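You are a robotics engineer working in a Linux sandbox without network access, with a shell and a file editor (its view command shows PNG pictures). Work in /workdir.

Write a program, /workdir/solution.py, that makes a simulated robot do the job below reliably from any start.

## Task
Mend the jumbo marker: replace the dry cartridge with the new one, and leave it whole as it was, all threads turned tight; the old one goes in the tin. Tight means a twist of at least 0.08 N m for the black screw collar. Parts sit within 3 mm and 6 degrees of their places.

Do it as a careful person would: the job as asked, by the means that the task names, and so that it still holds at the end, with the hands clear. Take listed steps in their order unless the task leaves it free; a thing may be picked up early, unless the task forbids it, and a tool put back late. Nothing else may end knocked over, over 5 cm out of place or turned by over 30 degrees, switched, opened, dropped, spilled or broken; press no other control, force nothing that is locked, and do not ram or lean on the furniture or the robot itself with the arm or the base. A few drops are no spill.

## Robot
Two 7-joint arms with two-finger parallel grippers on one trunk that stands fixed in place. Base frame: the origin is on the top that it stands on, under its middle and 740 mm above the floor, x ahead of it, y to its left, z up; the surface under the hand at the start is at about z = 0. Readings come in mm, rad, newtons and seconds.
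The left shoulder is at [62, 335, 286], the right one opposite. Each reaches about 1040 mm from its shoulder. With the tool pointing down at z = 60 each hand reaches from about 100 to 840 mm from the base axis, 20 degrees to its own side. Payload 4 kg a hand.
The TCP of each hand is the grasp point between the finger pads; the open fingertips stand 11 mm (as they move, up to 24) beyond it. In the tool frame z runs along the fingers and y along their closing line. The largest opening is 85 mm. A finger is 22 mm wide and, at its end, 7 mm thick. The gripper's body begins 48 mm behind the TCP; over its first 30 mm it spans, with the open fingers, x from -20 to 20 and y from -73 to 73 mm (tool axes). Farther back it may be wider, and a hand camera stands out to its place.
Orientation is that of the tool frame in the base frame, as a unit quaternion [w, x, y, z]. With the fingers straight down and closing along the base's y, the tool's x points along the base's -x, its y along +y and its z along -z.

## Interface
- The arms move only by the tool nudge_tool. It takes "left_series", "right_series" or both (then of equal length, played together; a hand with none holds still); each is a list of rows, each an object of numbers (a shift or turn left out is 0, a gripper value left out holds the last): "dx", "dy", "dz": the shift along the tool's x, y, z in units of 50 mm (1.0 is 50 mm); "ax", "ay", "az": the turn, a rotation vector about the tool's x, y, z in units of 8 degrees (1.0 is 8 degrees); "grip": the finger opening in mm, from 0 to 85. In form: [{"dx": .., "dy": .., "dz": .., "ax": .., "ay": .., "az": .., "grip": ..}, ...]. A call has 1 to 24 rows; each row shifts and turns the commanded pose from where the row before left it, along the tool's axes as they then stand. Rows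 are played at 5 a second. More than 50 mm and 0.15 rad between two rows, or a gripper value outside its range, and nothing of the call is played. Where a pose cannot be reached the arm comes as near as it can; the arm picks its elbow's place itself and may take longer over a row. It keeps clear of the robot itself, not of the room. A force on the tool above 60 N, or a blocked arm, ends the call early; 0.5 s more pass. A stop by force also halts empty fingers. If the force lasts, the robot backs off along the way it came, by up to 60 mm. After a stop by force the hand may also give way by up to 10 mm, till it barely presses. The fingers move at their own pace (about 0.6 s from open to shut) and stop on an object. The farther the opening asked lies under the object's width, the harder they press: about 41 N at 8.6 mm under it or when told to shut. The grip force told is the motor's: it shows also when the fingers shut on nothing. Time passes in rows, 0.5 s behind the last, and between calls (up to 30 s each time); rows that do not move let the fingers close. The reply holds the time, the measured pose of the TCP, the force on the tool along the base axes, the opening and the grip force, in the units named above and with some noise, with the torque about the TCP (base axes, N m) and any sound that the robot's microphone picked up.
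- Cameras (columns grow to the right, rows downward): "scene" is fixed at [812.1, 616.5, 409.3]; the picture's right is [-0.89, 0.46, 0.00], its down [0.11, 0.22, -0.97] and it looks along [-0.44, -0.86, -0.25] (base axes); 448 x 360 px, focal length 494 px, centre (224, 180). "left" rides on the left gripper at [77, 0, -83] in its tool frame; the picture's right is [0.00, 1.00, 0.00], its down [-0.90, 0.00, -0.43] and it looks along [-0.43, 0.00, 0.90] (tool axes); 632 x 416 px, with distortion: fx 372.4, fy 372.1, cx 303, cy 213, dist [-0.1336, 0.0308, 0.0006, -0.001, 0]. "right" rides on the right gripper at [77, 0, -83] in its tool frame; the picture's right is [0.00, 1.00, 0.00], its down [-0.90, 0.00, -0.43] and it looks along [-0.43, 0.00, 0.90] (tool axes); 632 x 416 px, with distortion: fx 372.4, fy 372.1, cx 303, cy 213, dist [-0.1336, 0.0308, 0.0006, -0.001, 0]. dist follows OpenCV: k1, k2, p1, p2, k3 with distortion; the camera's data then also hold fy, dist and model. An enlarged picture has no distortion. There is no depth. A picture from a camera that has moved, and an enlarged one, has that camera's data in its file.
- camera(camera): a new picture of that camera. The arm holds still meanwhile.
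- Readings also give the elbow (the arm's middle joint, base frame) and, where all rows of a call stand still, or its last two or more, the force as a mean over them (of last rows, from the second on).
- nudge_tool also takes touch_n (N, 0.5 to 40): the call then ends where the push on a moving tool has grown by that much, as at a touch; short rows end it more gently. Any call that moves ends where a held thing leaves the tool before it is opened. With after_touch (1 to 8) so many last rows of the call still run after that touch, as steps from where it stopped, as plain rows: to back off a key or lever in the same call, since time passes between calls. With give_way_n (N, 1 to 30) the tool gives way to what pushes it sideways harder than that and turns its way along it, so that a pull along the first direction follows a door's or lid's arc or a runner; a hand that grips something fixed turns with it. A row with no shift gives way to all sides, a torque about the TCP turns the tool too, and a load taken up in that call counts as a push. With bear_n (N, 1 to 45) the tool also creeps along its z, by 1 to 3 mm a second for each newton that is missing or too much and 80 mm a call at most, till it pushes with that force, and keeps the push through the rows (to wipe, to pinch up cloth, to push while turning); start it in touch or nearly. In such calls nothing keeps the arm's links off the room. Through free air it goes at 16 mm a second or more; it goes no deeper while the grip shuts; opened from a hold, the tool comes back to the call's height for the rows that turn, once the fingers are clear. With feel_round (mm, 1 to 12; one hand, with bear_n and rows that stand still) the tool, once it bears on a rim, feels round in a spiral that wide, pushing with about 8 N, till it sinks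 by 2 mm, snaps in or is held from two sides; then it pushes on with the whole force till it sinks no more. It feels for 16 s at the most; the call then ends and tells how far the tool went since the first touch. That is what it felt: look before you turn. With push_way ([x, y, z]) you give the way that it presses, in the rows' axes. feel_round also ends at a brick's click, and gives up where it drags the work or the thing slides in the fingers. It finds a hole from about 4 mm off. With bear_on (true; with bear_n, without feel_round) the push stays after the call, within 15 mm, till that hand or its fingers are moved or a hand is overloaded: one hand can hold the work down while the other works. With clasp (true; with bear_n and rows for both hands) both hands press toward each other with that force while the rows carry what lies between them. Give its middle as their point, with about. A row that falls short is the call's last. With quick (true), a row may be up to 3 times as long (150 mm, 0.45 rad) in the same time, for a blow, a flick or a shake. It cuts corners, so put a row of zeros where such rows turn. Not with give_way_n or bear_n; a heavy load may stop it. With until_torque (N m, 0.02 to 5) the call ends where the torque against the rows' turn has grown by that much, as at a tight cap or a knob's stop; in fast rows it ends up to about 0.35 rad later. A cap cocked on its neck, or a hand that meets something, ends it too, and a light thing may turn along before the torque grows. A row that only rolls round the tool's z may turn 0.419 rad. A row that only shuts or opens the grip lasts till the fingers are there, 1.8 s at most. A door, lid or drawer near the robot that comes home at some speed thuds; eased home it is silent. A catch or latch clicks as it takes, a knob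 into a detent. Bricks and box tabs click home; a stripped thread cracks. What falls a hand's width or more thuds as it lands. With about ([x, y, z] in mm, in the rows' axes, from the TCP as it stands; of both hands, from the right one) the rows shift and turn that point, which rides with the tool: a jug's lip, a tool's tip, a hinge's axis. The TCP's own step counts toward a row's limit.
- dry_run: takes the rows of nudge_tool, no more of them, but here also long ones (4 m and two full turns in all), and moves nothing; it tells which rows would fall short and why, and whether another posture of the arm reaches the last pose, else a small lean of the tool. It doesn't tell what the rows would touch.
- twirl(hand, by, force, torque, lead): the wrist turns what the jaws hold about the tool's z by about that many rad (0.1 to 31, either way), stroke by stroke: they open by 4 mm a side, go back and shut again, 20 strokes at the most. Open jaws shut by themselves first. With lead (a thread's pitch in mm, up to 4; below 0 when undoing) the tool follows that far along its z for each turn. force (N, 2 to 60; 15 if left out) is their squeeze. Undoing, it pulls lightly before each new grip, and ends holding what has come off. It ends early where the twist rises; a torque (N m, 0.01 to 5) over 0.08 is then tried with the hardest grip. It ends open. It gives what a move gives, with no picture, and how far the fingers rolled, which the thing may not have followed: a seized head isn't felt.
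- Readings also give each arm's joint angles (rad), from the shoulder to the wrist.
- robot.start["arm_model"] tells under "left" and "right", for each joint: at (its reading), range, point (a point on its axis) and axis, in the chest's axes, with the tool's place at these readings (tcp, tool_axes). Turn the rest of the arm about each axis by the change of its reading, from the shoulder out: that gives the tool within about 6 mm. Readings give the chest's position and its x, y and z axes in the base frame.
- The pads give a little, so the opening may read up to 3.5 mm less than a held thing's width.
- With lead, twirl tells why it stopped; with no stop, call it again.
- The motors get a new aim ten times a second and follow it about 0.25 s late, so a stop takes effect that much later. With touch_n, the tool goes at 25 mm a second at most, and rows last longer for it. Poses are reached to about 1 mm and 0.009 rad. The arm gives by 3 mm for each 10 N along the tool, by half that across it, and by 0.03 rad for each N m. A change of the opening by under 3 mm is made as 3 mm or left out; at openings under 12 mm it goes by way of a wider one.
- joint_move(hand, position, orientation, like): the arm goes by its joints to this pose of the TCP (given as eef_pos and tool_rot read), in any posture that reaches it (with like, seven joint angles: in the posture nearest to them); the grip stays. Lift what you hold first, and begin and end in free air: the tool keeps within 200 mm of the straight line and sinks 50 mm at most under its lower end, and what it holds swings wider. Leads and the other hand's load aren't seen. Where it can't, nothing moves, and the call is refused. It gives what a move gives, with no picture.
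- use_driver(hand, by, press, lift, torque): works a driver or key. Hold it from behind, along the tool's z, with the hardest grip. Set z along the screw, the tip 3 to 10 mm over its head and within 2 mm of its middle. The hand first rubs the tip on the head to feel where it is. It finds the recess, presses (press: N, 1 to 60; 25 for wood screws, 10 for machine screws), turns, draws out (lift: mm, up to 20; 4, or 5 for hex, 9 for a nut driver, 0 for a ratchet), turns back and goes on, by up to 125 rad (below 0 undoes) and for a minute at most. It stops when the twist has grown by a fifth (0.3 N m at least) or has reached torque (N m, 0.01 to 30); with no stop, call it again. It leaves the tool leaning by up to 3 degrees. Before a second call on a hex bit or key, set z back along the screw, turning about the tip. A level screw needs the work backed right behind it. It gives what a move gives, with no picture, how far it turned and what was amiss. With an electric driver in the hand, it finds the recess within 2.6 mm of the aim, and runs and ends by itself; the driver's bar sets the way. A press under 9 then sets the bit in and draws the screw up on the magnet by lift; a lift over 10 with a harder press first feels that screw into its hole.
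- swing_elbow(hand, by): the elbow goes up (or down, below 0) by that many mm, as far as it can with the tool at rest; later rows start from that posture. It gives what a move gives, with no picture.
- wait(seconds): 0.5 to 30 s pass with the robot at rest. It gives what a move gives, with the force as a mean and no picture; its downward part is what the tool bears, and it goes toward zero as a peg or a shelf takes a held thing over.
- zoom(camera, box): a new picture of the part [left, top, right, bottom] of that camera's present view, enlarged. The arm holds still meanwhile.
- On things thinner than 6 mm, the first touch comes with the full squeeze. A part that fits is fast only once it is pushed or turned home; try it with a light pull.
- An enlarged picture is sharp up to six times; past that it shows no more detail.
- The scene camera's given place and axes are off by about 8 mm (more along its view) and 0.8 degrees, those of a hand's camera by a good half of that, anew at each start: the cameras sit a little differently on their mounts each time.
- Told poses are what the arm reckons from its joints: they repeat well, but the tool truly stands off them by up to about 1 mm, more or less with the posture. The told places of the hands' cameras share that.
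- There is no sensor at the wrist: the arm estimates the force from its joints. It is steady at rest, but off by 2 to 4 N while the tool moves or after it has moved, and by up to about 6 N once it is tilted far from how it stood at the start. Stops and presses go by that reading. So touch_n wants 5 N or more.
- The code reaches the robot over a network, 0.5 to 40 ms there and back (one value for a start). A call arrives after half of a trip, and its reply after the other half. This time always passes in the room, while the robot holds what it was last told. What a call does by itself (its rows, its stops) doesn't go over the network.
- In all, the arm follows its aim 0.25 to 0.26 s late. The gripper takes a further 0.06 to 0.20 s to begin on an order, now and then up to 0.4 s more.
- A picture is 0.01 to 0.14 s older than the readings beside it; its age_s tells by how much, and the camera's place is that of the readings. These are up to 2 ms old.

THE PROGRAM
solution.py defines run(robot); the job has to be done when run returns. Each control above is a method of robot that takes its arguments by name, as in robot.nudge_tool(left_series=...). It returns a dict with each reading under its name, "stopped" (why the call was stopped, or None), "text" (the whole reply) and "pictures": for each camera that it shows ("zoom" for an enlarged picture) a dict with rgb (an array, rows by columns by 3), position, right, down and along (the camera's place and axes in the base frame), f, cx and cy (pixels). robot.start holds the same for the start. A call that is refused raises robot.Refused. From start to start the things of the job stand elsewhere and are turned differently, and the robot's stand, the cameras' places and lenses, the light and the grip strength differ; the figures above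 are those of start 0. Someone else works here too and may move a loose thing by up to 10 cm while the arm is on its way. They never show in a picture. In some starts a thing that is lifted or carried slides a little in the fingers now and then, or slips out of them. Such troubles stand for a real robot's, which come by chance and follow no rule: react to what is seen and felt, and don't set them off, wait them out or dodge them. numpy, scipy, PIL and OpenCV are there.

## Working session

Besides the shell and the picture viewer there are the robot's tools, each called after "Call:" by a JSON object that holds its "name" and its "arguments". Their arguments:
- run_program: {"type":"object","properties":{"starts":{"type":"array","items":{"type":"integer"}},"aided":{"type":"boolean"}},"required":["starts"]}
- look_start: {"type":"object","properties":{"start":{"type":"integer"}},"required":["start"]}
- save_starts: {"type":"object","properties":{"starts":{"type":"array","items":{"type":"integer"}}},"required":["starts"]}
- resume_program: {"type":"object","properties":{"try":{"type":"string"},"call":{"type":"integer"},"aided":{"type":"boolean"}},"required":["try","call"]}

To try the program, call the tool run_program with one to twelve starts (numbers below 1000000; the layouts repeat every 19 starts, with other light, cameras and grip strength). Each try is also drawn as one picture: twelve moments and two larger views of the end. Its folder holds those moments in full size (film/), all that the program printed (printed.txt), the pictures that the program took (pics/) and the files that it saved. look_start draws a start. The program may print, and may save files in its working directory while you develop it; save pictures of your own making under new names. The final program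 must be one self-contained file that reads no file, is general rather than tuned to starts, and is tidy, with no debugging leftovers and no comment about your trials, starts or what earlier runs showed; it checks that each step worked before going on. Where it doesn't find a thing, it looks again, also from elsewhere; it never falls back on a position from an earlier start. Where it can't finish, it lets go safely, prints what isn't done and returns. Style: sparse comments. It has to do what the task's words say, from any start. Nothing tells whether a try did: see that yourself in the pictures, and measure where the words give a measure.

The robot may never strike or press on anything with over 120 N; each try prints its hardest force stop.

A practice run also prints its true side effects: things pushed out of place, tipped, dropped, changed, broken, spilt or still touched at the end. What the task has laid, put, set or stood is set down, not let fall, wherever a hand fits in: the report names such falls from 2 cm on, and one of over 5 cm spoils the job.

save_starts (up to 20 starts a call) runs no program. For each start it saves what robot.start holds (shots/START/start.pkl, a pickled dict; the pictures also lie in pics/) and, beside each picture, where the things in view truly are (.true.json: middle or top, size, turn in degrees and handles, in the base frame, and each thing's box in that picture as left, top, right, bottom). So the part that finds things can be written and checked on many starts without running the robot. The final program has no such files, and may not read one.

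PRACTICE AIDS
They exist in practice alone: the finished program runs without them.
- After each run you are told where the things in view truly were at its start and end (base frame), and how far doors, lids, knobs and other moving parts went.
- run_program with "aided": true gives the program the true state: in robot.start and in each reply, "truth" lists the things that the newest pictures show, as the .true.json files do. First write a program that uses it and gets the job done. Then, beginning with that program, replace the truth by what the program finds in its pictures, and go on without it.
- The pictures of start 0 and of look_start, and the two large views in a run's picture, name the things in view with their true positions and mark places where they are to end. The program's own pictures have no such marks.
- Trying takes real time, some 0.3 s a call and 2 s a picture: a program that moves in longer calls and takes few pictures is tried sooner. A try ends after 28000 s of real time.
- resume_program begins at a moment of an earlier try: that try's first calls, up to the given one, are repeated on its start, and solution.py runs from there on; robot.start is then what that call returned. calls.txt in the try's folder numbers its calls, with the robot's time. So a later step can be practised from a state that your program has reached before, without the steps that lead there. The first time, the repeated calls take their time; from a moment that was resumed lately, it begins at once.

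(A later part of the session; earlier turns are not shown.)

View /workdir/runs/064_start701/film.png

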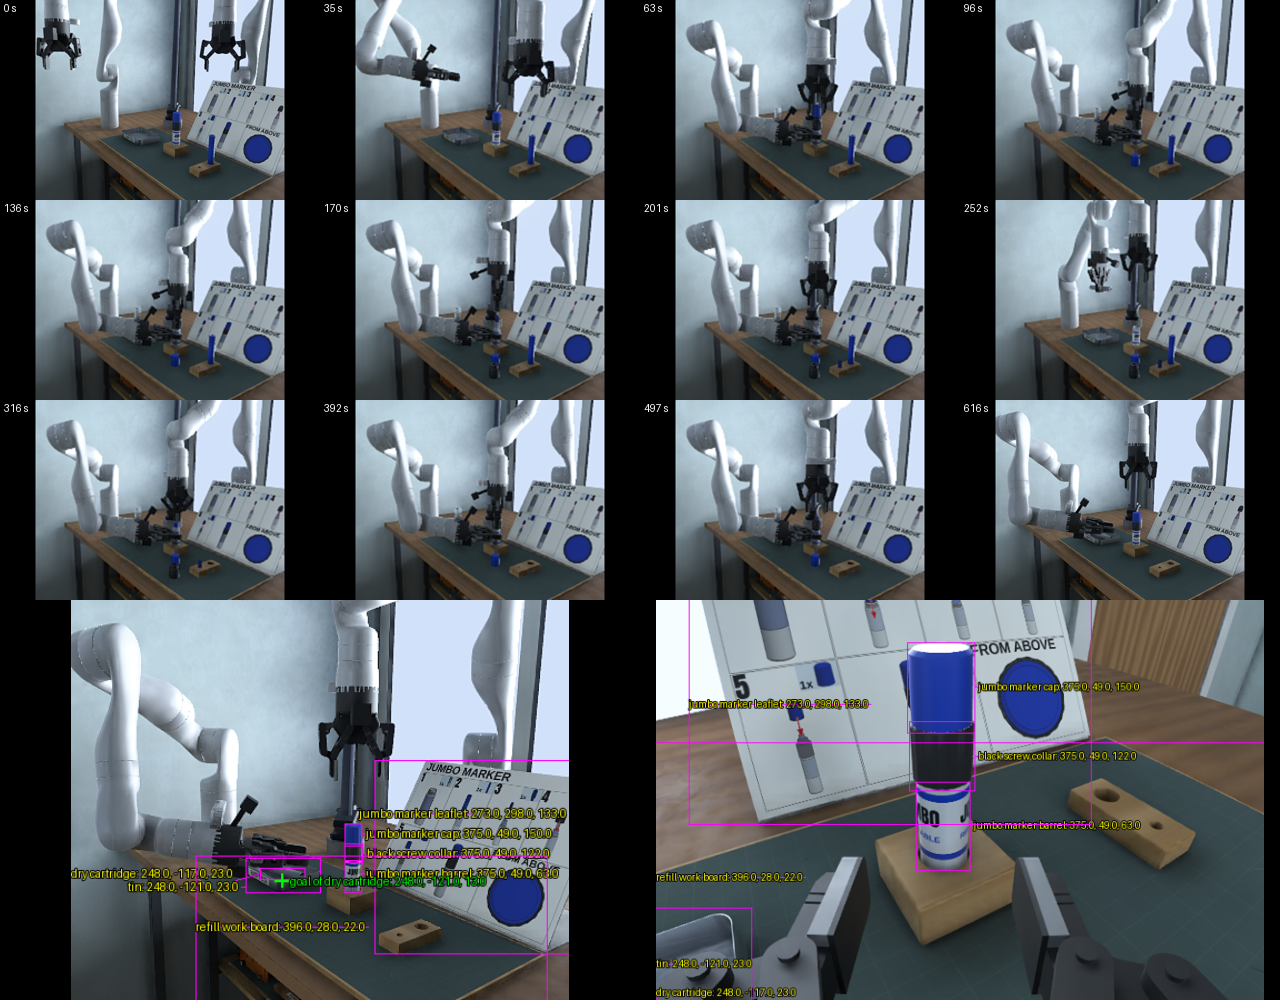

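```bash
cd /workdir && sed -n 780,1321p solution.py
```

```text
                if pose:
                    return pose
                view.hide(place + lathe((part.length / 2 + 8, 0)))
        raise Trouble(f'the {part.name} is lost')

    def examine(self, arm, part, eye, place, yaw):
        """The pose of what was spotted from eye, if it is the part."""
        def on_ray(height):
            for level in BLOCK_TOP, STAND_TOP, TIN_FLOOR, MAT, 0:
                middle = eye + (place - eye) * (eye[2] - level - height) / (eye[2] - place[2])
                if self.level(middle) >= level:
                    return middle

        def close_ups(point, *headings):
            for az in arm.in_range(*headings):
                stands = [at(point, TRAVEL) - back * heading(az) for back in (110, 60, 0)]
                stand = self.plan(arm, None, [Grasp(stand, az, 0, 85) for stand in filter(self.before_leaflet, stands)])
                if stand:
                    self.travel(arm, *stand[:3])
                    yield arm.close_up(point)

        lying, standing = on_ray(part.radius), on_ray(part.length / 2)
        views = list(islice(close_ups(lying, 0, 90, 180, 270), 2))
        if not views:
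            return None
        ways = [heading(yaw + turn) for turn in range(0, 360, 45)]
        level = [Pose(lying, way) for way in ways] + [Pose(standing, UP), Pose(standing, -UP)]
        pose, match = locate(views, part, level, (10, 10, 4, 4, 4, 20), 14)
        if match < 0.6:
            leaning = [Pose(on_ray(part.radius + 12), unit(way + slope * UP)) for way in ways for slope in (-0.5, 0, 0.5)]
            other = locate(views, part, leaning, (10, 10, 10, 10, 10, 20), 14)
            if other[1] > max(match + 0.1, 0.55):
                pose, match = other
        if match < 0.45 or np.hypot(*(pose.middle - self.post)[:2]) < 15:
            return None
        if part.points(pose)[:, 2].min() < min(self.level(pose.middle), MAT) - 5:
            return None
        views += close_ups(pose.middle, azimuth(pose.axis), azimuth(pose.axis) + 180)
        senses = [Pose(pose.middle, side * pose.axis) for side in (1, -1)]
        votes = np.mean([[likeness(view, part, sense) for view in views] for sense in senses], axis=1)
        best = votes.sum(1).argmax()
        pose, match = locate(views, part, [senses[best]], (3, 3, 3, 3, 3, 5))
        return pose if votes[best, 0] > 0.52 else None

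    def side_view(self):
        """A second view of the marker: by the right camera or, if that is blind, by the left one turned about it."""
        left, right = self.left, self.right
        if not right.blind:
            return left.cover(right.cover(right.look()))
        self.travel(left, self.axis, left.az + 120)
        return left.cover(left.look())

    def sight(self, part):
        """The pose of a part on the marker."""
        left = self.left
        self.hold_barrel()
        guesses = [Pose(at(self.axis, height), UP) for height in np.arange(part.seat, part.rim + part.length / 2 + 1, 5)]
        floor = 0 if part in (CAP, COLLAR) else part.rim + 1
        for az in FRONT, FRONT + 60:
            self.travel(left, self.axis, az, 0, grip=50)
            views = [left.cover(left.look()), self.side_view()]
            pose, match = locate(views, part, guesses, (1, 1, 3, 0.3, 0.3, 0.3), floor=floor)
            if match > 0.36:
                if pose.middle[2] < part.seat + 3:
                    self.axis = at(pose.middle, 0)
                return pose
        raise Lost(part, self.axis)

    def inspect(self, from_side=False):
        """Measures how the part sits in the left hand; the right camera sees it only just above the marker."""
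        left, from_side = self.left, from_side and not self.right.blind
        views = [left.look()] + ([self.side_view()] if from_side else [])
        middle, axis = left.load
        guesses = [Pose(middle - slide * axis, axis) for slide in (0, 5, -5, 10, 15)]
        play = 1.5 if from_side else 0.3
        pose, match = locate(views, left.part, guesses, (play, play, 4, 1.5, 1.5, 1.5))
        if match > 0.42:
            left.hold(left.part, pose)

    # ------------------------------------------------------------ the right hand on the barrel

    def raise_right(self):
        """Brings the right hand, held level, to high up beside the barrel."""
        self.travel(self.left, self.on_board(WAITING), lean=0, height=OUTLOOK)
        self.release_barrel()
        self.right.rise(300)
        self.right.swing(at(self.post, 300) - 150 * TOWARD, HOLD_AZ, HOLD_LEAN, HOLD_POSTURE)

    def approach(self):
        """Brings the right hand up to the barrel, pausing at each stage."""
        self.raise_right()
        yield
        for back, height in (130, 130), (60, 92):
            self.right.go(at(self.post, height) - back * TOWARD, HOLD_AZ, HOLD_LEAN, grip=50)
            yield

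    def clasp(self):
        right = self.right
        right.go(at(self.post, HOLD_HEIGHT) - 8 * frame(HOLD_AZ, HOLD_LEAN)[:, 2], step=15, within=0.4)
        right.grip(0)
        self.steady = True
        if abs(right.width - 29) > 4:
            raise Trouble('the barrel is not between the right fingers')

    def hold_barrel(self):
        if not self.steady:
            self.follow_board()
            list(self.approach())
            self.clasp()

    def reseat_barrel(self):
        """Sets the barrel back in its block, should a pull have brought it up. Tells whether it was free of the left hand."""
        left, right = self.left, self.right
        pulled, held = left.position[2], right.goal[2]
        right.lower(held - 20, 8)
        free, sunk = left.position[2] > pulled - 1.8, held - right.position[2]
        if free and sunk < 3:
            right.shift(UP * (held - right.goal[2]))
            return True
        right.grip(50)
        if not free:
            left.lower(left.goal[2] - 70, 8)
            left.grip(50)
        self.clasp()
        return free

    def release_barrel(self):
        if self.steady:
            self.steady = False
            self.right.grip(50)
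            self.right.shift(12 * UP - 70 * TOWARD, step=25)

    def withdraw_right(self):
        if np.linalg.norm(self.right.position - RIGHT_REST) > 10:
            self.raise_right()
            self.right.swing(RIGHT_REST, -25, 0, REST_POSTURE)


# ---------------------------------------------------------------- the job

def opening_for(part):
    return 2 * part.radius + 16


def breadth(part, pose, way):
    return np.ptp(part.points(pose) @ way)


def upright_lean(arm):
    """The lean at which the held part stands upright."""
    lean = np.degrees(np.arctan2(-arm.in_hand.axis[0], -arm.in_hand.axis[2]))
    return next((near for near in (0, arm.lean) if abs(lean - near) < 2), lean)


def around(arm):
    """Headings all round, the nearest first."""
    return sorted(arm.in_range(*range(15, 375, 30))[:-1], key=lambda az: abs(az - arm.az))


class Job(Bench):
    """Its steps tell whether they are done, and can be taken up again from wherever they ended."""

    def persist(self, step, part):
        for _ in range(TRIES):
            try:
                if step(part):
                    return
            except Lost as lost:
                self.recover(*lost.args)
        raise Trouble(f'the {part.name} would not go where it should')

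    def recover(self, part, near):
        self.left.grip(np.clip(self.left.width, opening_for(part), 85))
        if not self.loose.pop(part, None) and self.over_marker(near):
            with suppress(Lost):
                self.sight(part)
                return
        self.loose[part] = self.search(self.right if part is DRY else self.left, part, near)

    def over_marker(self, place):
        return np.hypot(*(place - self.post)[:2]) < 30

    def in_the_way(self, part):
        """Whether a loose part takes room that the right hand needs."""
        return min(beside(box, part.points(self.loose[part])).min() for box in self.right_hand()) < 15

    # ------------------------------------------------------------ picking up

    def take(self, arm, part, pose, grasp):
        self.travel(arm, *grasp[:3], grip=grasp.opening)
        arm.go(at(grasp.place, min(part.points(pose)[:, 2].max() + 32, TRAVEL)), within=1)
        if arm.lower(grasp.place[2], 8, step=5) and arm.position[2] > grasp.place[2] + 3:
            raise Lost(part, pose.middle)
        arm.go(grasp.place, within=0.8)
        arm.grip(part.shut)
        closing = arm.axes[:, 1]
        if not arm.grips() or not 2 * part.radius - 4 < arm.width < breadth(part, pose, closing) + 4:
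            arm.grip(grasp.opening)
            raise Lost(part, pose.middle)
        across = pose.axis @ closing
        axis = unit(pose.axis - across * closing) if arm.width < 2 * part.radius + 3 else np.sign(across) * closing
        arm.hold(part, Pose(pose.middle - (pose.middle - arm.position) @ closing * closing, axis))
        self.loose.pop(part, None)
        self.vacated = pose.middle

    def grasps(self, arm, part, pose, slanted=False):
        """Ways to take a loose part; slanted, such that a lying one can be stood up by a quarter turn of the wrist."""
        openings = opening_for(part), 2 * part.radius + 7
        if abs(pose.axis[2]) > 0.7:
            return [Grasp(pose.middle + UP * part.grasp, az, lean, opening)
                    for lean in (0, -20, -35) for opening in openings for az in around(arm)]
        az, end, leans = azimuth(pose.axis), part.length / 2 - 3.5, (0, -18, 18, -35, 35)
        if slanted:
            ways = [(min(part.grasp, end), *arm.in_range(az), -45, opening) for opening in openings]
        else:
            ways = [(share * end, way, lean, opening) for lean in leans for share in (0, 0.3, -0.3, 0.6, -0.6, 0.9, -0.9)
                    for opening in openings for way in arm.in_range(az, az + 180)]
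            # Next to the block or the stand, the jaws may have to close along its side.
            headings = arm.in_range(az + 90, az - 90) + arm.in_range(*self.yaw + np.arange(0, 360, 90))
            ways += [(along, way, lean, breadth(part, pose, heading(way + 90)) + 10)
                     for along in (0, 4, -4, 8, -8) for lean in leans for way in headings]
        grasps = []
        for along, az, lean, opening in ways:
            shift = along * heading(az)
            underside = pose.middle[2] + shift @ pose.axis * pose.axis[2] - part.radius
            height = max(self.level(pose.middle), underside - 2) + 1.5 + finger_depth(2 * part.radius, lean)
            grasps.append(Grasp(at(pose.middle + shift, height), az, lean, opening))
        return [grasp for grasp in grasps if grasp.opening < 85]

    def refind(self, arm, part):
        """Checks that a loose part is still where it was."""
        last = self.loose[part]
        az = arm.az if abs(last.axis[2]) > 0.7 else arm.in_range(azimuth(last.axis), azimuth(-last.axis))[0]
        self.travel(arm, last.middle, az, 0, grip=85)
        floor = self.level(last.middle) + 1 if last.axis[2] > 0.7 else -np.inf
        pose, match = locate([arm.cover(arm.look())], part, [last], (6, 6, 0.3, 0.5, 0.5, 10), 9, floor)
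        if match < 0.4:
            raise Lost(part, last.middle)
        self.loose[part] = pose
        return pose

    def pick(self, arm, part, upright=False):
        """Picks up a loose part, if need be so that it can be held upright. Tells whether there was room for that."""
        pose = self.refind(arm, part)
        if upright and pose.axis[2] < 0.7 and abs(pose.axis[2]) > 0.25:
            return False
        grasp = self.plan(arm, part, self.grasps(arm, part, pose, upright))
        if not grasp and self.steady:
            self.withdraw_right()
            return self.pick(arm, part, upright)
        if not grasp:
            return False
        self.take(arm, part, pose, grasp)
        arm.shift(UP * 25, step=6)
        return True

    def move_aside(self, part):
        """Lays a loose part on a free spot, or else the neighbour that hems it in; then it has to be found anew."""
        left, points = self.left, part.points(self.loose[part])
        gaps = {other: np.hypot(*(points - pose.middle).T[:2]).min() for other, pose in self.loose.items() if other is not DRY}
        for other in sorted(gaps, key=lambda other: other is not part and gaps[other]):
            if gaps[other] < 60 and self.pick(left, other) and self.lay_aside(left):
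                raise Lost(other, self.loose[other].middle)
        raise Trouble(f'the {part.name} lies where it cannot be taken')

    def draw(self, part):
        """Takes a part off the marker with the left hand. Tells whether it came."""
        left = self.left
        for _ in range(4):
            pose = self.sight(part)
            if part is COLLAR:
                return self.unscrew(pose) and self.reseat_barrel()
            shortfall = max(0, DRY.rim + 25 - pose.middle[2] - part.grasp)
            self.take(left, part, pose, Grasp(pose.middle + UP * (part.grasp + shortfall), FRONT, 0, opening_for(part)))
            # A cartridge that sits low is first pulled up by its end, and then taken afresh.
            way = 35 if shortfall > 5 else part.rim + 30 + part.length / 2 - pose.middle[2]
            if left.shift(UP * way, step=4) or shortfall > 5:
                left.grip(opening_for(part))
            if self.reseat_barrel() and left.part:
                return True
        return False

    def unscrew(self, pose):
        left = self.left
        place = pose.middle + UP * COLLAR.grasp
        self.travel(left, place, -15)
        for stroke in range(8):
            left.go(place, -15, step=20, within=0.5 if stroke == 0 else 2)
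            left.grip(0)
            if not left.grips():
                break
            left.shift(UP * 1.7, 285)
            place = at(place, min(place[2] + 1.7, COLLAR.seat + COLLAR.grasp + 7))
            if stroke >= 3:
                left.hold(COLLAR, Pose(left.position - UP * COLLAR.grasp, UP))
                if not left.shift(UP * 20, step=3, touch_n=8):
                    left.shift(UP * 35, step=10)
                    return True
            left.grip(45)
        left.grip(50)
        return False

    # ------------------------------------------------------------ putting down

    def resting(self, arm, spot, az, lean):
        """The grasp in which the held part, or else the fingers, rest on the spot."""
        axes = frame(az, lean)
        depth = max(-(arm.part.points(arm.in_hand) @ axes[2]).min(), finger_depth(arm.width, lean))
        return Grasp(at(spot - axes @ arm.in_hand.middle, self.level(spot) + depth), az, lean, arm.width + 14)

    def lay(self, arm, grasp):
        """Lets go of the held part once it rests as planned. Tells whether it did."""
        part = arm.part
        self.travel(arm, *grasp[:3])
        arm.go(grasp.place + UP * 32)
        if not arm.lower(grasp.place[2] - 12) or arm.position[2] > grasp.place[2] + 11:
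            arm.rise(TRAVEL)
            return False
        self.loose[part] = arm.load
        arm.grip(grasp.opening)
        arm.shift(UP * 25, step=8)
        return True

    def lay_aside(self, arm):
        """Puts the held part on a free spot: standing if it is upright in the hand, else lying such that it can be stood up."""
        part, held, standing = arm.part, arm.in_hand, upright_lean(arm)
        if abs(held.axis[1]) > 0.7:
            lean = 0
        elif abs(standing) < 40:
            lean = standing
        else:
            lean = -60 if abs(standing) > 140 else np.clip(wrap(2 * standing - 180) / 2, -45, 45)

        def handy(spot, grasp):
            axis = frame(grasp.az, lean) @ held.axis
            pose = Pose(at(spot, MAT + part.radius), heading(azimuth(axis)))
            again = self.grasps(arm, part, pose, slanted=True)[0]
            return (self.room(grasp, part, held=held) > 5 and (axis[2] > 0.7 or self.room(again, part, pose) > 5
                    and arm.reaches(*again[:3], outward=0.45)) and arm.reaches(*grasp[:3]))

        shunned = np.array([self.vacated] + [pose.middle for pose in self.loose.values()])
        spots = sorted(map(self.on_board, TURNING), key=lambda spot: -np.linalg.norm(shunned - spot, axis=1).min())
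        ways = [(spot, self.resting(arm, spot, az, lean)) for spot in spots for az in around(arm)]
        grasp = next((grasp for spot, grasp in ways if handy(spot, grasp)), None)
        grasp = grasp or self.plan(arm, part, [grasp for _, grasp in ways])
        return bool(grasp) and self.lay(arm, grasp)

    def insert(self, goal, rim, az):
        """Lowers the held part upright past rim, and lets go when its middle is at goal. Tells whether it got there."""
        left, part = self.left, self.left.part

        def aim(height, offset):
            lean, foot = upright_lean(left), left.in_hand.middle - left.in_hand.axis * part.length / 2
            return at(goal + offset, height) - frame(az, lean) @ foot, az, lean

        self.travel(left, *aim(0, 0))
        az = left.az
        self.inspect()
        for offset in [0] + [heading(way) for way in (0, 180, 90, 270)]:
            place, _, lean = aim(rim + 5, offset)
            left.go(at(place, np.clip(left.goal[2], place[2], place[2] + 12)), az, lean, within=1)
            if left.lower(place[2], step=4) and left.position[2] > place[2] + 2:
                left.shift(UP * 5)
                self.inspect()
                continue
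            if self.over_marker(goal) or part is NIB:
                self.inspect(from_side=self.over_marker(goal))
                left.go(*aim(rim + 5, offset), within=0.4)
            left.lower(aim(goal[2] - part.length / 2 - 8, offset)[0][2], part.push, step=2)
            if left.load.middle[2] > goal[2] + 3.5:
                self.inspect()
            if left.load.middle[2] < goal[2] + part.slack:
                left.grip(opening_for(part))
                left.shift(UP * 25, step=8)
                return True
            left.shift(UP * max(2, place[2] + 5 - left.goal[2]), step=5)
        return False

    def park(self, part):
        """Stands the held part on the mat, or the nib in its hole."""
        left = self.left
        spots = [self.nib_hole] if part is NIB else [self.on_board(spot) for spot in PARKING]
        for spot in spots:
            grasp = self.plan(left, part, [self.resting(left, spot, az, upright_lean(left)) for az in around(left)])
            level = self.level(spot)
            goal = at(spot, level + part.length / 2 - (10 if part is NIB else 0))
            if grasp and self.insert(goal, level, grasp.az):
                self.loose[part] = Pose(goal, UP)
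                return True
        return self.lay_aside(left)

    # ------------------------------------------------------------ seating

    def press(self, part):
        """Presses a part home with the shut fingertips. Tells whether it is home."""
        left = self.left
        home = part.seat + part.length / 2 + fingertip(0)
        for force in (8, 12) if part is NIB else (30, 40, 40):
            pose = self.sight(part)
            lift = pose.middle[2] - part.seat
            if lift < 1.5 and (part is not CAP or 'snap' in self.link.heard):
                return True
            left.rise(home + lift + 8)
            left.grip(0)
            left.go(at(pose.middle, home + lift + 8), within=0.8)
            left.lower(home - 28, force, step=1.5)
            left.shift(UP * 15, step=5)
        return self.sight(part).middle[2] < part.seat + 1.5

    def screw(self):
        """Turns the collar down and tight. Tells whether it is."""
        left = self.left
        pose = self.sight(COLLAR)
        strokes = int(np.clip((pose.middle[2] - COLLAR.seat - 0.8) / 1.6, 0, 3))
        self.travel(left, pose.middle, 285)
        left.go(pose.middle + UP * COLLAR.grasp, step=20, within=0.5)
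        for stroke in range(strokes):
            left.shift(UP * 0, 285)
            left.grip(0)
            stopped = left.shift(-UP * (2.4 if stroke == 0 else 1.6), -5, until_torque=0.5)
            left.grip(45)
            if stopped:
                break
        left.shift(UP * 0, 200)
        tight = False
        for _ in range(6):
            reply = self.link.call('twirl', hand='left', by=8.0, force=15, torque=0.2, lead=2)
            left.sync()
            tight = reply['fingers rolled'] < 0.2 and 'torque asked' in reply['text']
            if tight:
                break
        left.grip(50)
        return self.sight(COLLAR).middle[2] < COLLAR.seat + 1.2 and tight

    # ------------------------------------------------------------ the steps

    def remove(self, part):
        if part not in self.loose:
            return bool(self.left.part or self.draw(part)) and self.park(part)
        if part is not NIB and self.in_the_way(part):
            self.move_aside(part)
        return True

    def hand_over(self):
        left, right = self.left, self.right
        self.travel(left, self.axis, FRONT)
        self.inspect()
        self.release_barrel()
        place = at(left.load.middle, left.position[2] - DRY.grasp)
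        right.go(place - 70 * TOWARD, lean=-90)
        self.inspect()
        right.go(place - 6 * TOWARD, step=15, within=1)
        right.grip(0)
        if not right.grips():
            raise Trouble('the right hand missed the dry cartridge')
        pose = left.load
        left.grip(45)
        right.hold(DRY, pose)
        left.shift(UP * 60)

    def discard(self, part):
        right = self.right
        if part in self.loose:
            if not self.pick(right, part):
                if beside(self.tin, part.points(self.loose[part])).max() < 2:
                    return True
                raise Trouble(f'the {part.name} lies where it cannot be taken')
        elif not right.part:
            if not self.draw(part):
                return False
            self.hand_over()
        right.rise(TRAVEL)
        right.go(at(self.tin.place, 220), lean=0)
        for _ in range(3):
            before = self.tin.place
            self.find_tin(before)
            shift = np.linalg.norm(self.tin.place - before)
            if right.position[2] < 135 and shift < 10:
                break
            right.go(at(self.tin.place, 130 if shift < 40 else right.goal[2]))
        lean = np.clip(wrap(2 * upright_lean(right) - 180) / 2, -45, 45)
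        ways = right.in_range(*(self.tin.yaw + turn + askew for turn in (0, 180) for askew in (0, -20, 20)))
        ways.sort(key=lambda az: abs(az - right.az))
        grasp = self.plan(right, part, [self.resting(right, self.tin.place, az, lean) for az in ways])
        if not grasp or not self.lay(right, grasp):
            return False
        right.rise(TRAVEL, grip=85)
        self.find_tin(self.tin.place)
        pose = self.loose[part] = self.look_in_tin() or self.loose[part]
        if beside(self.tin, part.points(pose)).max() > 2:
            raise Lost(part, pose.middle)
        return True

    def install(self, part):
        left = self.left
        if part in self.loose:
            if self.loose[part].axis[2] > 0.7 and not self.in_the_way(part):
                self.hold_barrel()
            if not self.pick(left, part, upright=True):
                self.move_aside(part)
        self.hold_barrel()
        self.link.heard = ''
        goal = at(self.axis, part.seat + part.rest)
        if left.part and not self.insert(goal, part.rim, FRONT + 180 * (upright_lean(left) < -10)):
            if self.lay_aside(left):
                raise Lost(part, self.loose[part].middle)
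            return False
        if self.screw() if part is COLLAR else self.press(part):
            return True
        self.draw(part)
        return False

    def let_go(self):
        """Sets down what is held and takes both hands away."""
        for arm in self.link.arms:
            with suppress(Trouble, Lost, self.link.robot.Refused):
                if arm.part and not self.lay_aside(arm):
                    for _ in range(4):
                        if arm.lower(arm.goal[2] - 70):
                            break
            if arm is self.left or not self.steady:
                arm.grip(min(85, arm.width + 16))
                arm.rise(OUTLOOK)
        if self.steady:
            self.release_barrel()
            self.right.shift(20 * UP - 30 * TOWARD)


def run(robot):
    job = Job(robot)
    steps = [(f'take off the {part.name}', job.remove, part) for part in (CAP, COLLAR, NIB)]
    steps += [('lay the dry cartridge in the tin', job.discard, DRY)]
    steps += [(f'fit the {part.name}', job.install, part) for part in (NEW, NIB, COLLAR, CAP)]
    try:
        job.survey()
        while steps:
            job.persist(*steps[0][1:])
            steps.pop(0)
    except (Trouble, robot.Refused) as trouble:
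        print(f'Stopped: {trouble}. Not done: {", ".join(step[0] for step in steps)}.')
    finally:
        job.let_go()
```

```bash
cd /workdir && grep -n "^CAP\|^COLLAR\|^NIB\|^DRY\|^NEW" -A1 solution.py | head -30; grep -n "zoom\|wait\|twirl\|joint_move" runs/064_start701/calls.txt; sed -n '345,442p' runs/064_start701/calls.txt | grep -v dry_run | tr '\n' ';'; echo; ls runs/064_start701/pics | grep png | tail -32
```

```text
117:CAP = Part('cap', [Solid(lathe((15.2, -18), (15.2, 16), (13.2, 18)), 'blue'), Solid(lathe((13, -18))[::-1], 'dark')],
118-           'blue', length=36, radius=15.2, seat=150, rest=3, rim=147, grasp=10)
119:COLLAR = Part('collar', [Solid(lathe((16.3, -20.5), (16.3, 9.5), (15.3, 10.5)), 'black'),
120-                         Solid(lathe((12, 10.5), (12, 19.5), (11, 20.5)), 'black'), Solid(lathe((6.7, 20.5)), 'dark')],
--
122:NIB = Part('nib', [Solid(lathe((6, -8), (6, 10), (5, 14), (3.2, 17.3), (1.5, 18)), 'felt'),
123-                   Solid(lathe((4, -18), (4, -8)), 'felt')],
--
125:DRY, NEW = cartridge('dry cartridge', 'light'), cartridge('new cartridge', 'blue')
126-
--
133:NIB_HOLE = Solid(lathe((5, STAND_TOP)) + NIB_SPOT, 'dark')
134-
24:24 35.4 s joint_move
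202:202 275.6 s joint_move
324:324 447.3 s twirl
325:325 471.0 s twirl
326:326 482.9 s twirl
343:343 504.1 s wait
344:344 505.2 s wait
353:353 515.0 s joint_move
354:354 527.0 s joint_move
364:364 536.4 s zoom
369:369 539.5 s zoom
374:374 541.4 s zoom
379:379 546.7 s zoom
386:386 561.9 s joint_move
345 506.3 s nudge_tool;346 507.0 s nudge_tool;347 508.7 s nudge_tool;349 510.1 s nudge_tool;350 511.0 s nudge_tool;351 512.1 s nudge_tool;352 513.8 s nudge_tool;353 515.0 s joint_move;354 527.0 s joint_move;357 532.5 s nudge_tool;358 533.2 s nudge_tool;359 533.2 s camera;362 536.3 s nudge_tool;363 536.3 s camera;364 536.4 s zoom;367 539.4 s nudge_tool;368 539.4 s camera;369 539.5 s zoom;372 541.4 s nudge_tool;373 541.4 s camera;374 541.4 s zoom;377 546.6 s nudge_tool;378 546.7 s camera;379 546.7 s zoom;380 547.8 s nudge_tool;382 549.9 s nudge_tool;383 549.9 s camera;385 551.1 s nudge_tool;386 561.9 s joint_move;387 563.6 s nudge_tool;388 564.5 s nudge_tool;389 565.8 s nudge_tool;390 566.5 s nudge_tool;391 567.2 s nudge_tool;392 568.0 s nudge_tool;393 569.4 s nudge_tool;395 571.5 s nudge_tool;396 571.5 s camera;399 575.1 s nudge_tool;400 576.5 s nudge_tool;401 577.3 s nudge_tool;402 579.4 s nudge_tool;403 580.1 s nudge_tool;404 580.8 s nudge_tool;405 581.5 s nudge_tool;406 583.0 s nudge_tool;407 584.5 s nudge_tool;408 585.8 s nudge_tool;410 588.8 s nudge_tool;411 588.8 s camera;412 589.5 s nudge_tool;413 590.3 s nudge_tool;414 591.6 s nudge_tool;415 591.6 s camera;416 591.6 s camera;417 592.5 s nudge_tool;418 593.2 s nudge_tool;419 593.9 s nudge_tool;420 594.6 s nudge_tool;421 597.6 s nudge_tool;422 598.6 s nudge_tool;423 599.9 s nudge_tool;424 600.6 s nudge_tool;426 601.9 s nudge_tool;427 601.9 s camera;428 601.9 s camera;429 603.3 s nudge_tool;430 604.0 s nudge_tool;431 608.0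 s nudge_tool;432 609.1 s nudge_tool;433 609.8 s nudge_tool;435 611.0 s nudge_tool;436 611.0 s camera;437 611.0 s camera;438 612.0 s nudge_tool;439 613.1 s nudge_tool;440 614.2 s nudge_tool;441 615.4 s nudge_tool;442 616.1 s nudge_tool;
292_left.png
295_left.png
296_right.png
306_left.png
307_right.png
310_left.png
323_left.png
326_left.png
327_right.png
339_left.png
340_right.png
369_left.png
370_right.png
373_left.png
399_left.png
403_left.png
404_zoom.png
408_left.png
409_zoom.png
413_left.png
414_zoom.png
418_left.png
419_zoom.png
423_left.png
437_left.png
452_left.png
457_left.png
458_right.png
469_left.png
470_right.png
478_left.png
479_right.png
```

```bash
cd /workdir && sed -n 122,124p solution.py && python - <<'E'
from PIL import Image, ImageDraw
d='runs/064_start701/pics/'
names=['369_left','370_right','373_left','399_left','404_zoom','423_left','437_left','469_left','479_right']
W,H=474,312
im=Image.new('RGB',(3*W,3*H))
for i,n in enumerate(names):
    p=Image.open(d+n+'.png').convert('RGB').resize((W,H))
    ImageDraw.Draw(p).text((4,4),n,fill='yellow')
    im.paste(p,(i%3*W,i//3*H))
im.save('check_701.png')
E
```

```text
NIB = Part('nib', [Solid(lathe((6, -8), (6, 10), (5, 14), (3.2, 17.3), (1.5, 18)), 'felt'),
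                   Solid(lathe((4, -18), (4, -8)), 'felt')],
           'blue', length=36, radius=6, seat=138, rest=0, rim=130, grasp=19, shut=10)
```

View /workdir/check_701.png

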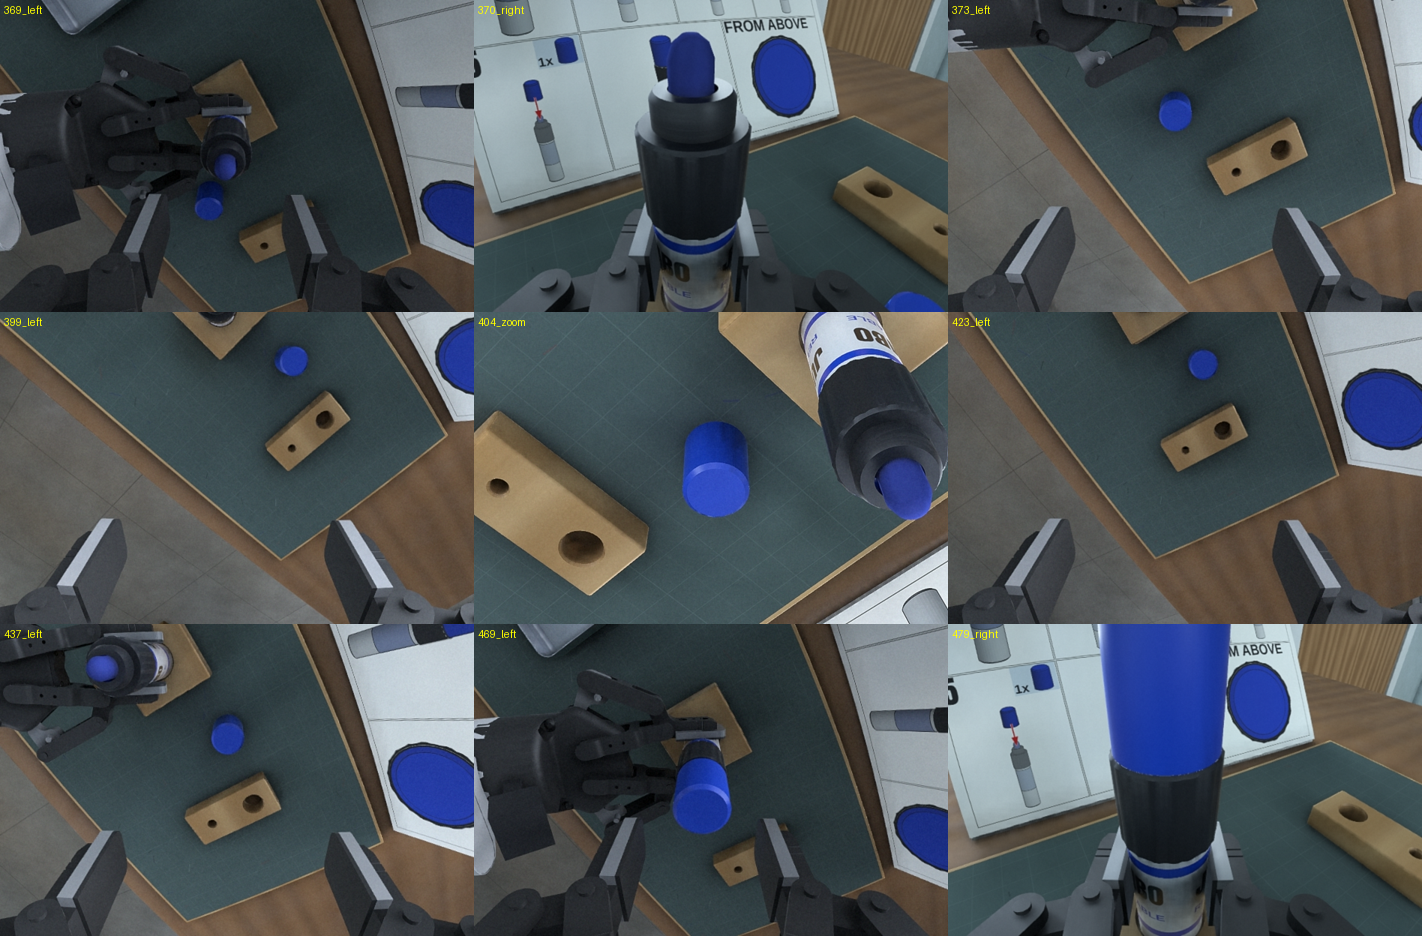

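```bash
cd /workdir && python - <<'E'
from PIL import Image, ImageDraw
W,H=480,300
im=Image.new('RGB',(4*W,3*H))
for i,s in enumerate(range(700,712)):
    p=Image.open(f'runs/064_start{s}/film.png').convert('RGB').crop((640,600,1280,1000)).resize((W,H))
    ImageDraw.Draw(p).text((4,4),str(s),fill='red')
    im.paste(p,(i%4*W,i//4*H))
im.save('check_064_ends.png')
E
md5sum solution.py runs/064_start700/solution.py; grep -n "#" solution.py | grep -v "# -----" | head -30; python -m pyflakes solution.py 2>&1 | head
```

```text
fd33c87013ab42f6e8fb7d9bbe81f8d6  solution.py
fd33c87013ab42f6e8fb7d9bbe81f8d6  runs/064_start700/solution.py
88:# A convex shape, the colour that sets it off, and the own z above which its outline shows.
89:# A flat one shows only from the side on which its points run anticlockwise.
100:    seat: float     # height of its middle in the whole marker
101:    rest: int       # how far above the seat it stops when only laid on
102:    rim: float      # height at which it meets the rest of the marker
103:    grasp: float    # height of the TCP above its middle
106:    slack: float = 3.5    # how far above its rest it may stick and still be let go
127:# Heights, and spots in the board's frame, whose origin is under the marker.
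343:# Behind the fingers, in tool axes: wrist, the box under it, camera.
997:            # Next to the block or the stand, the jaws may have to close along its side.
1054:            # A cartridge that sits low is first pulled up by its end, and then taken afresh.
python3.13: No module named pyflakes
```

View /workdir/check_064_ends.png

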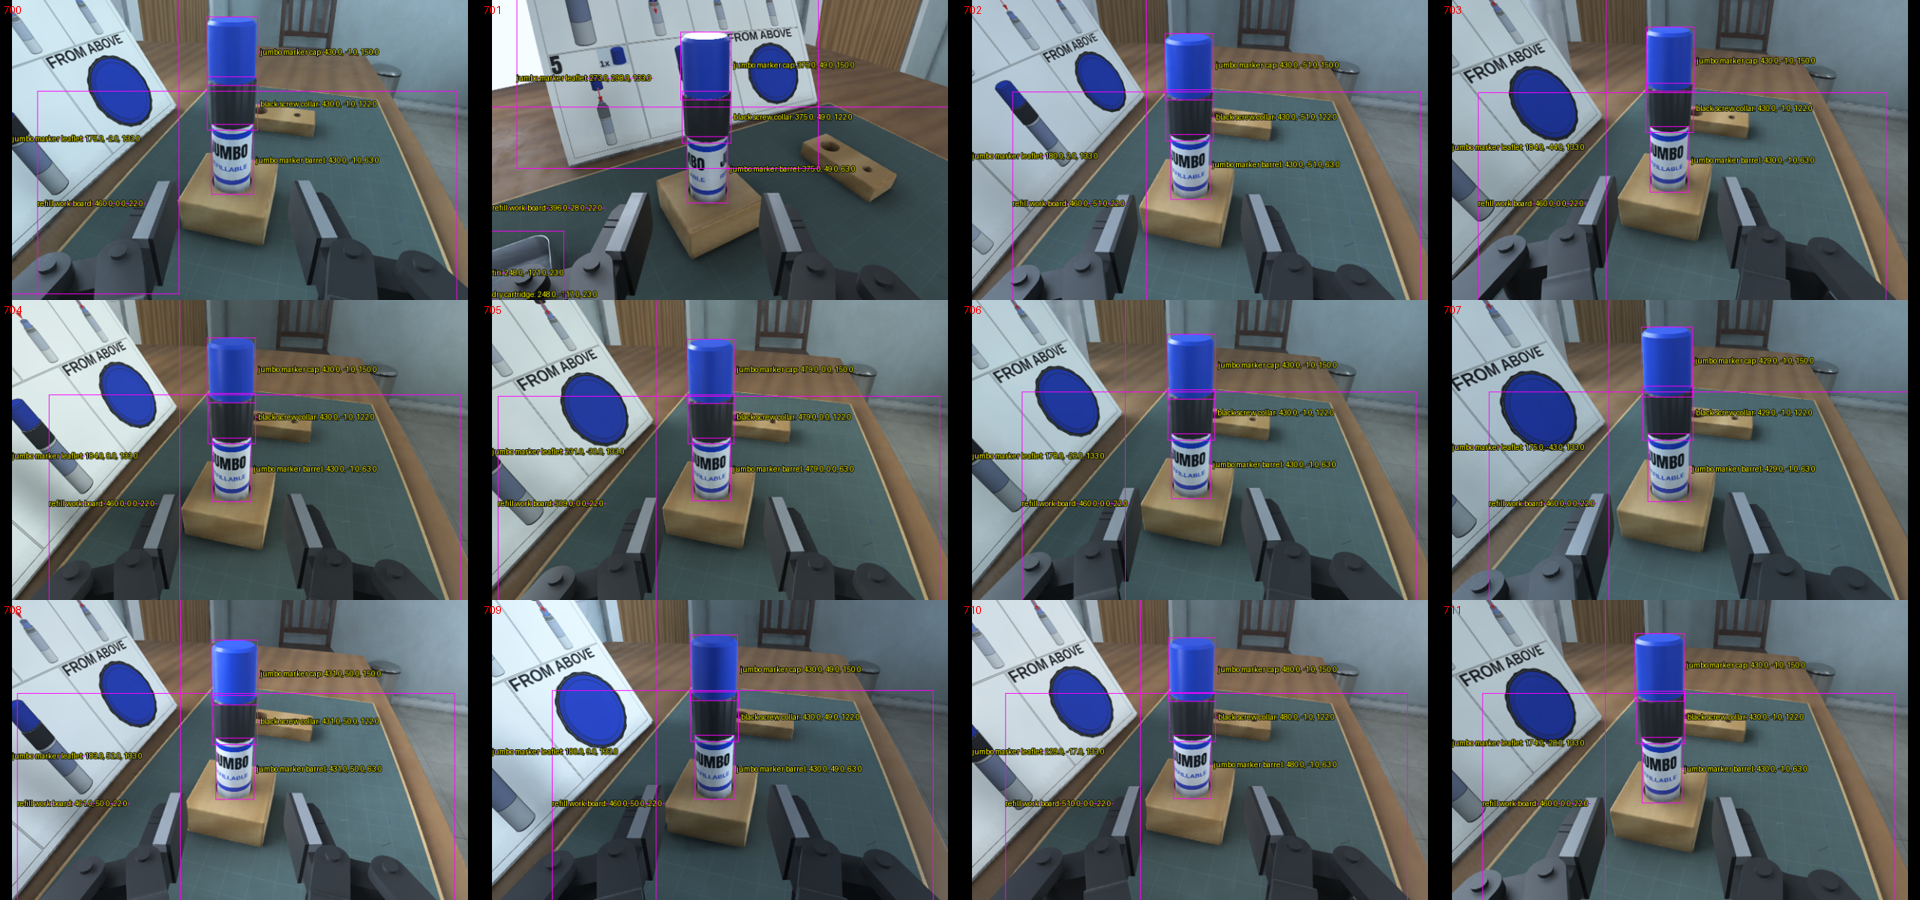

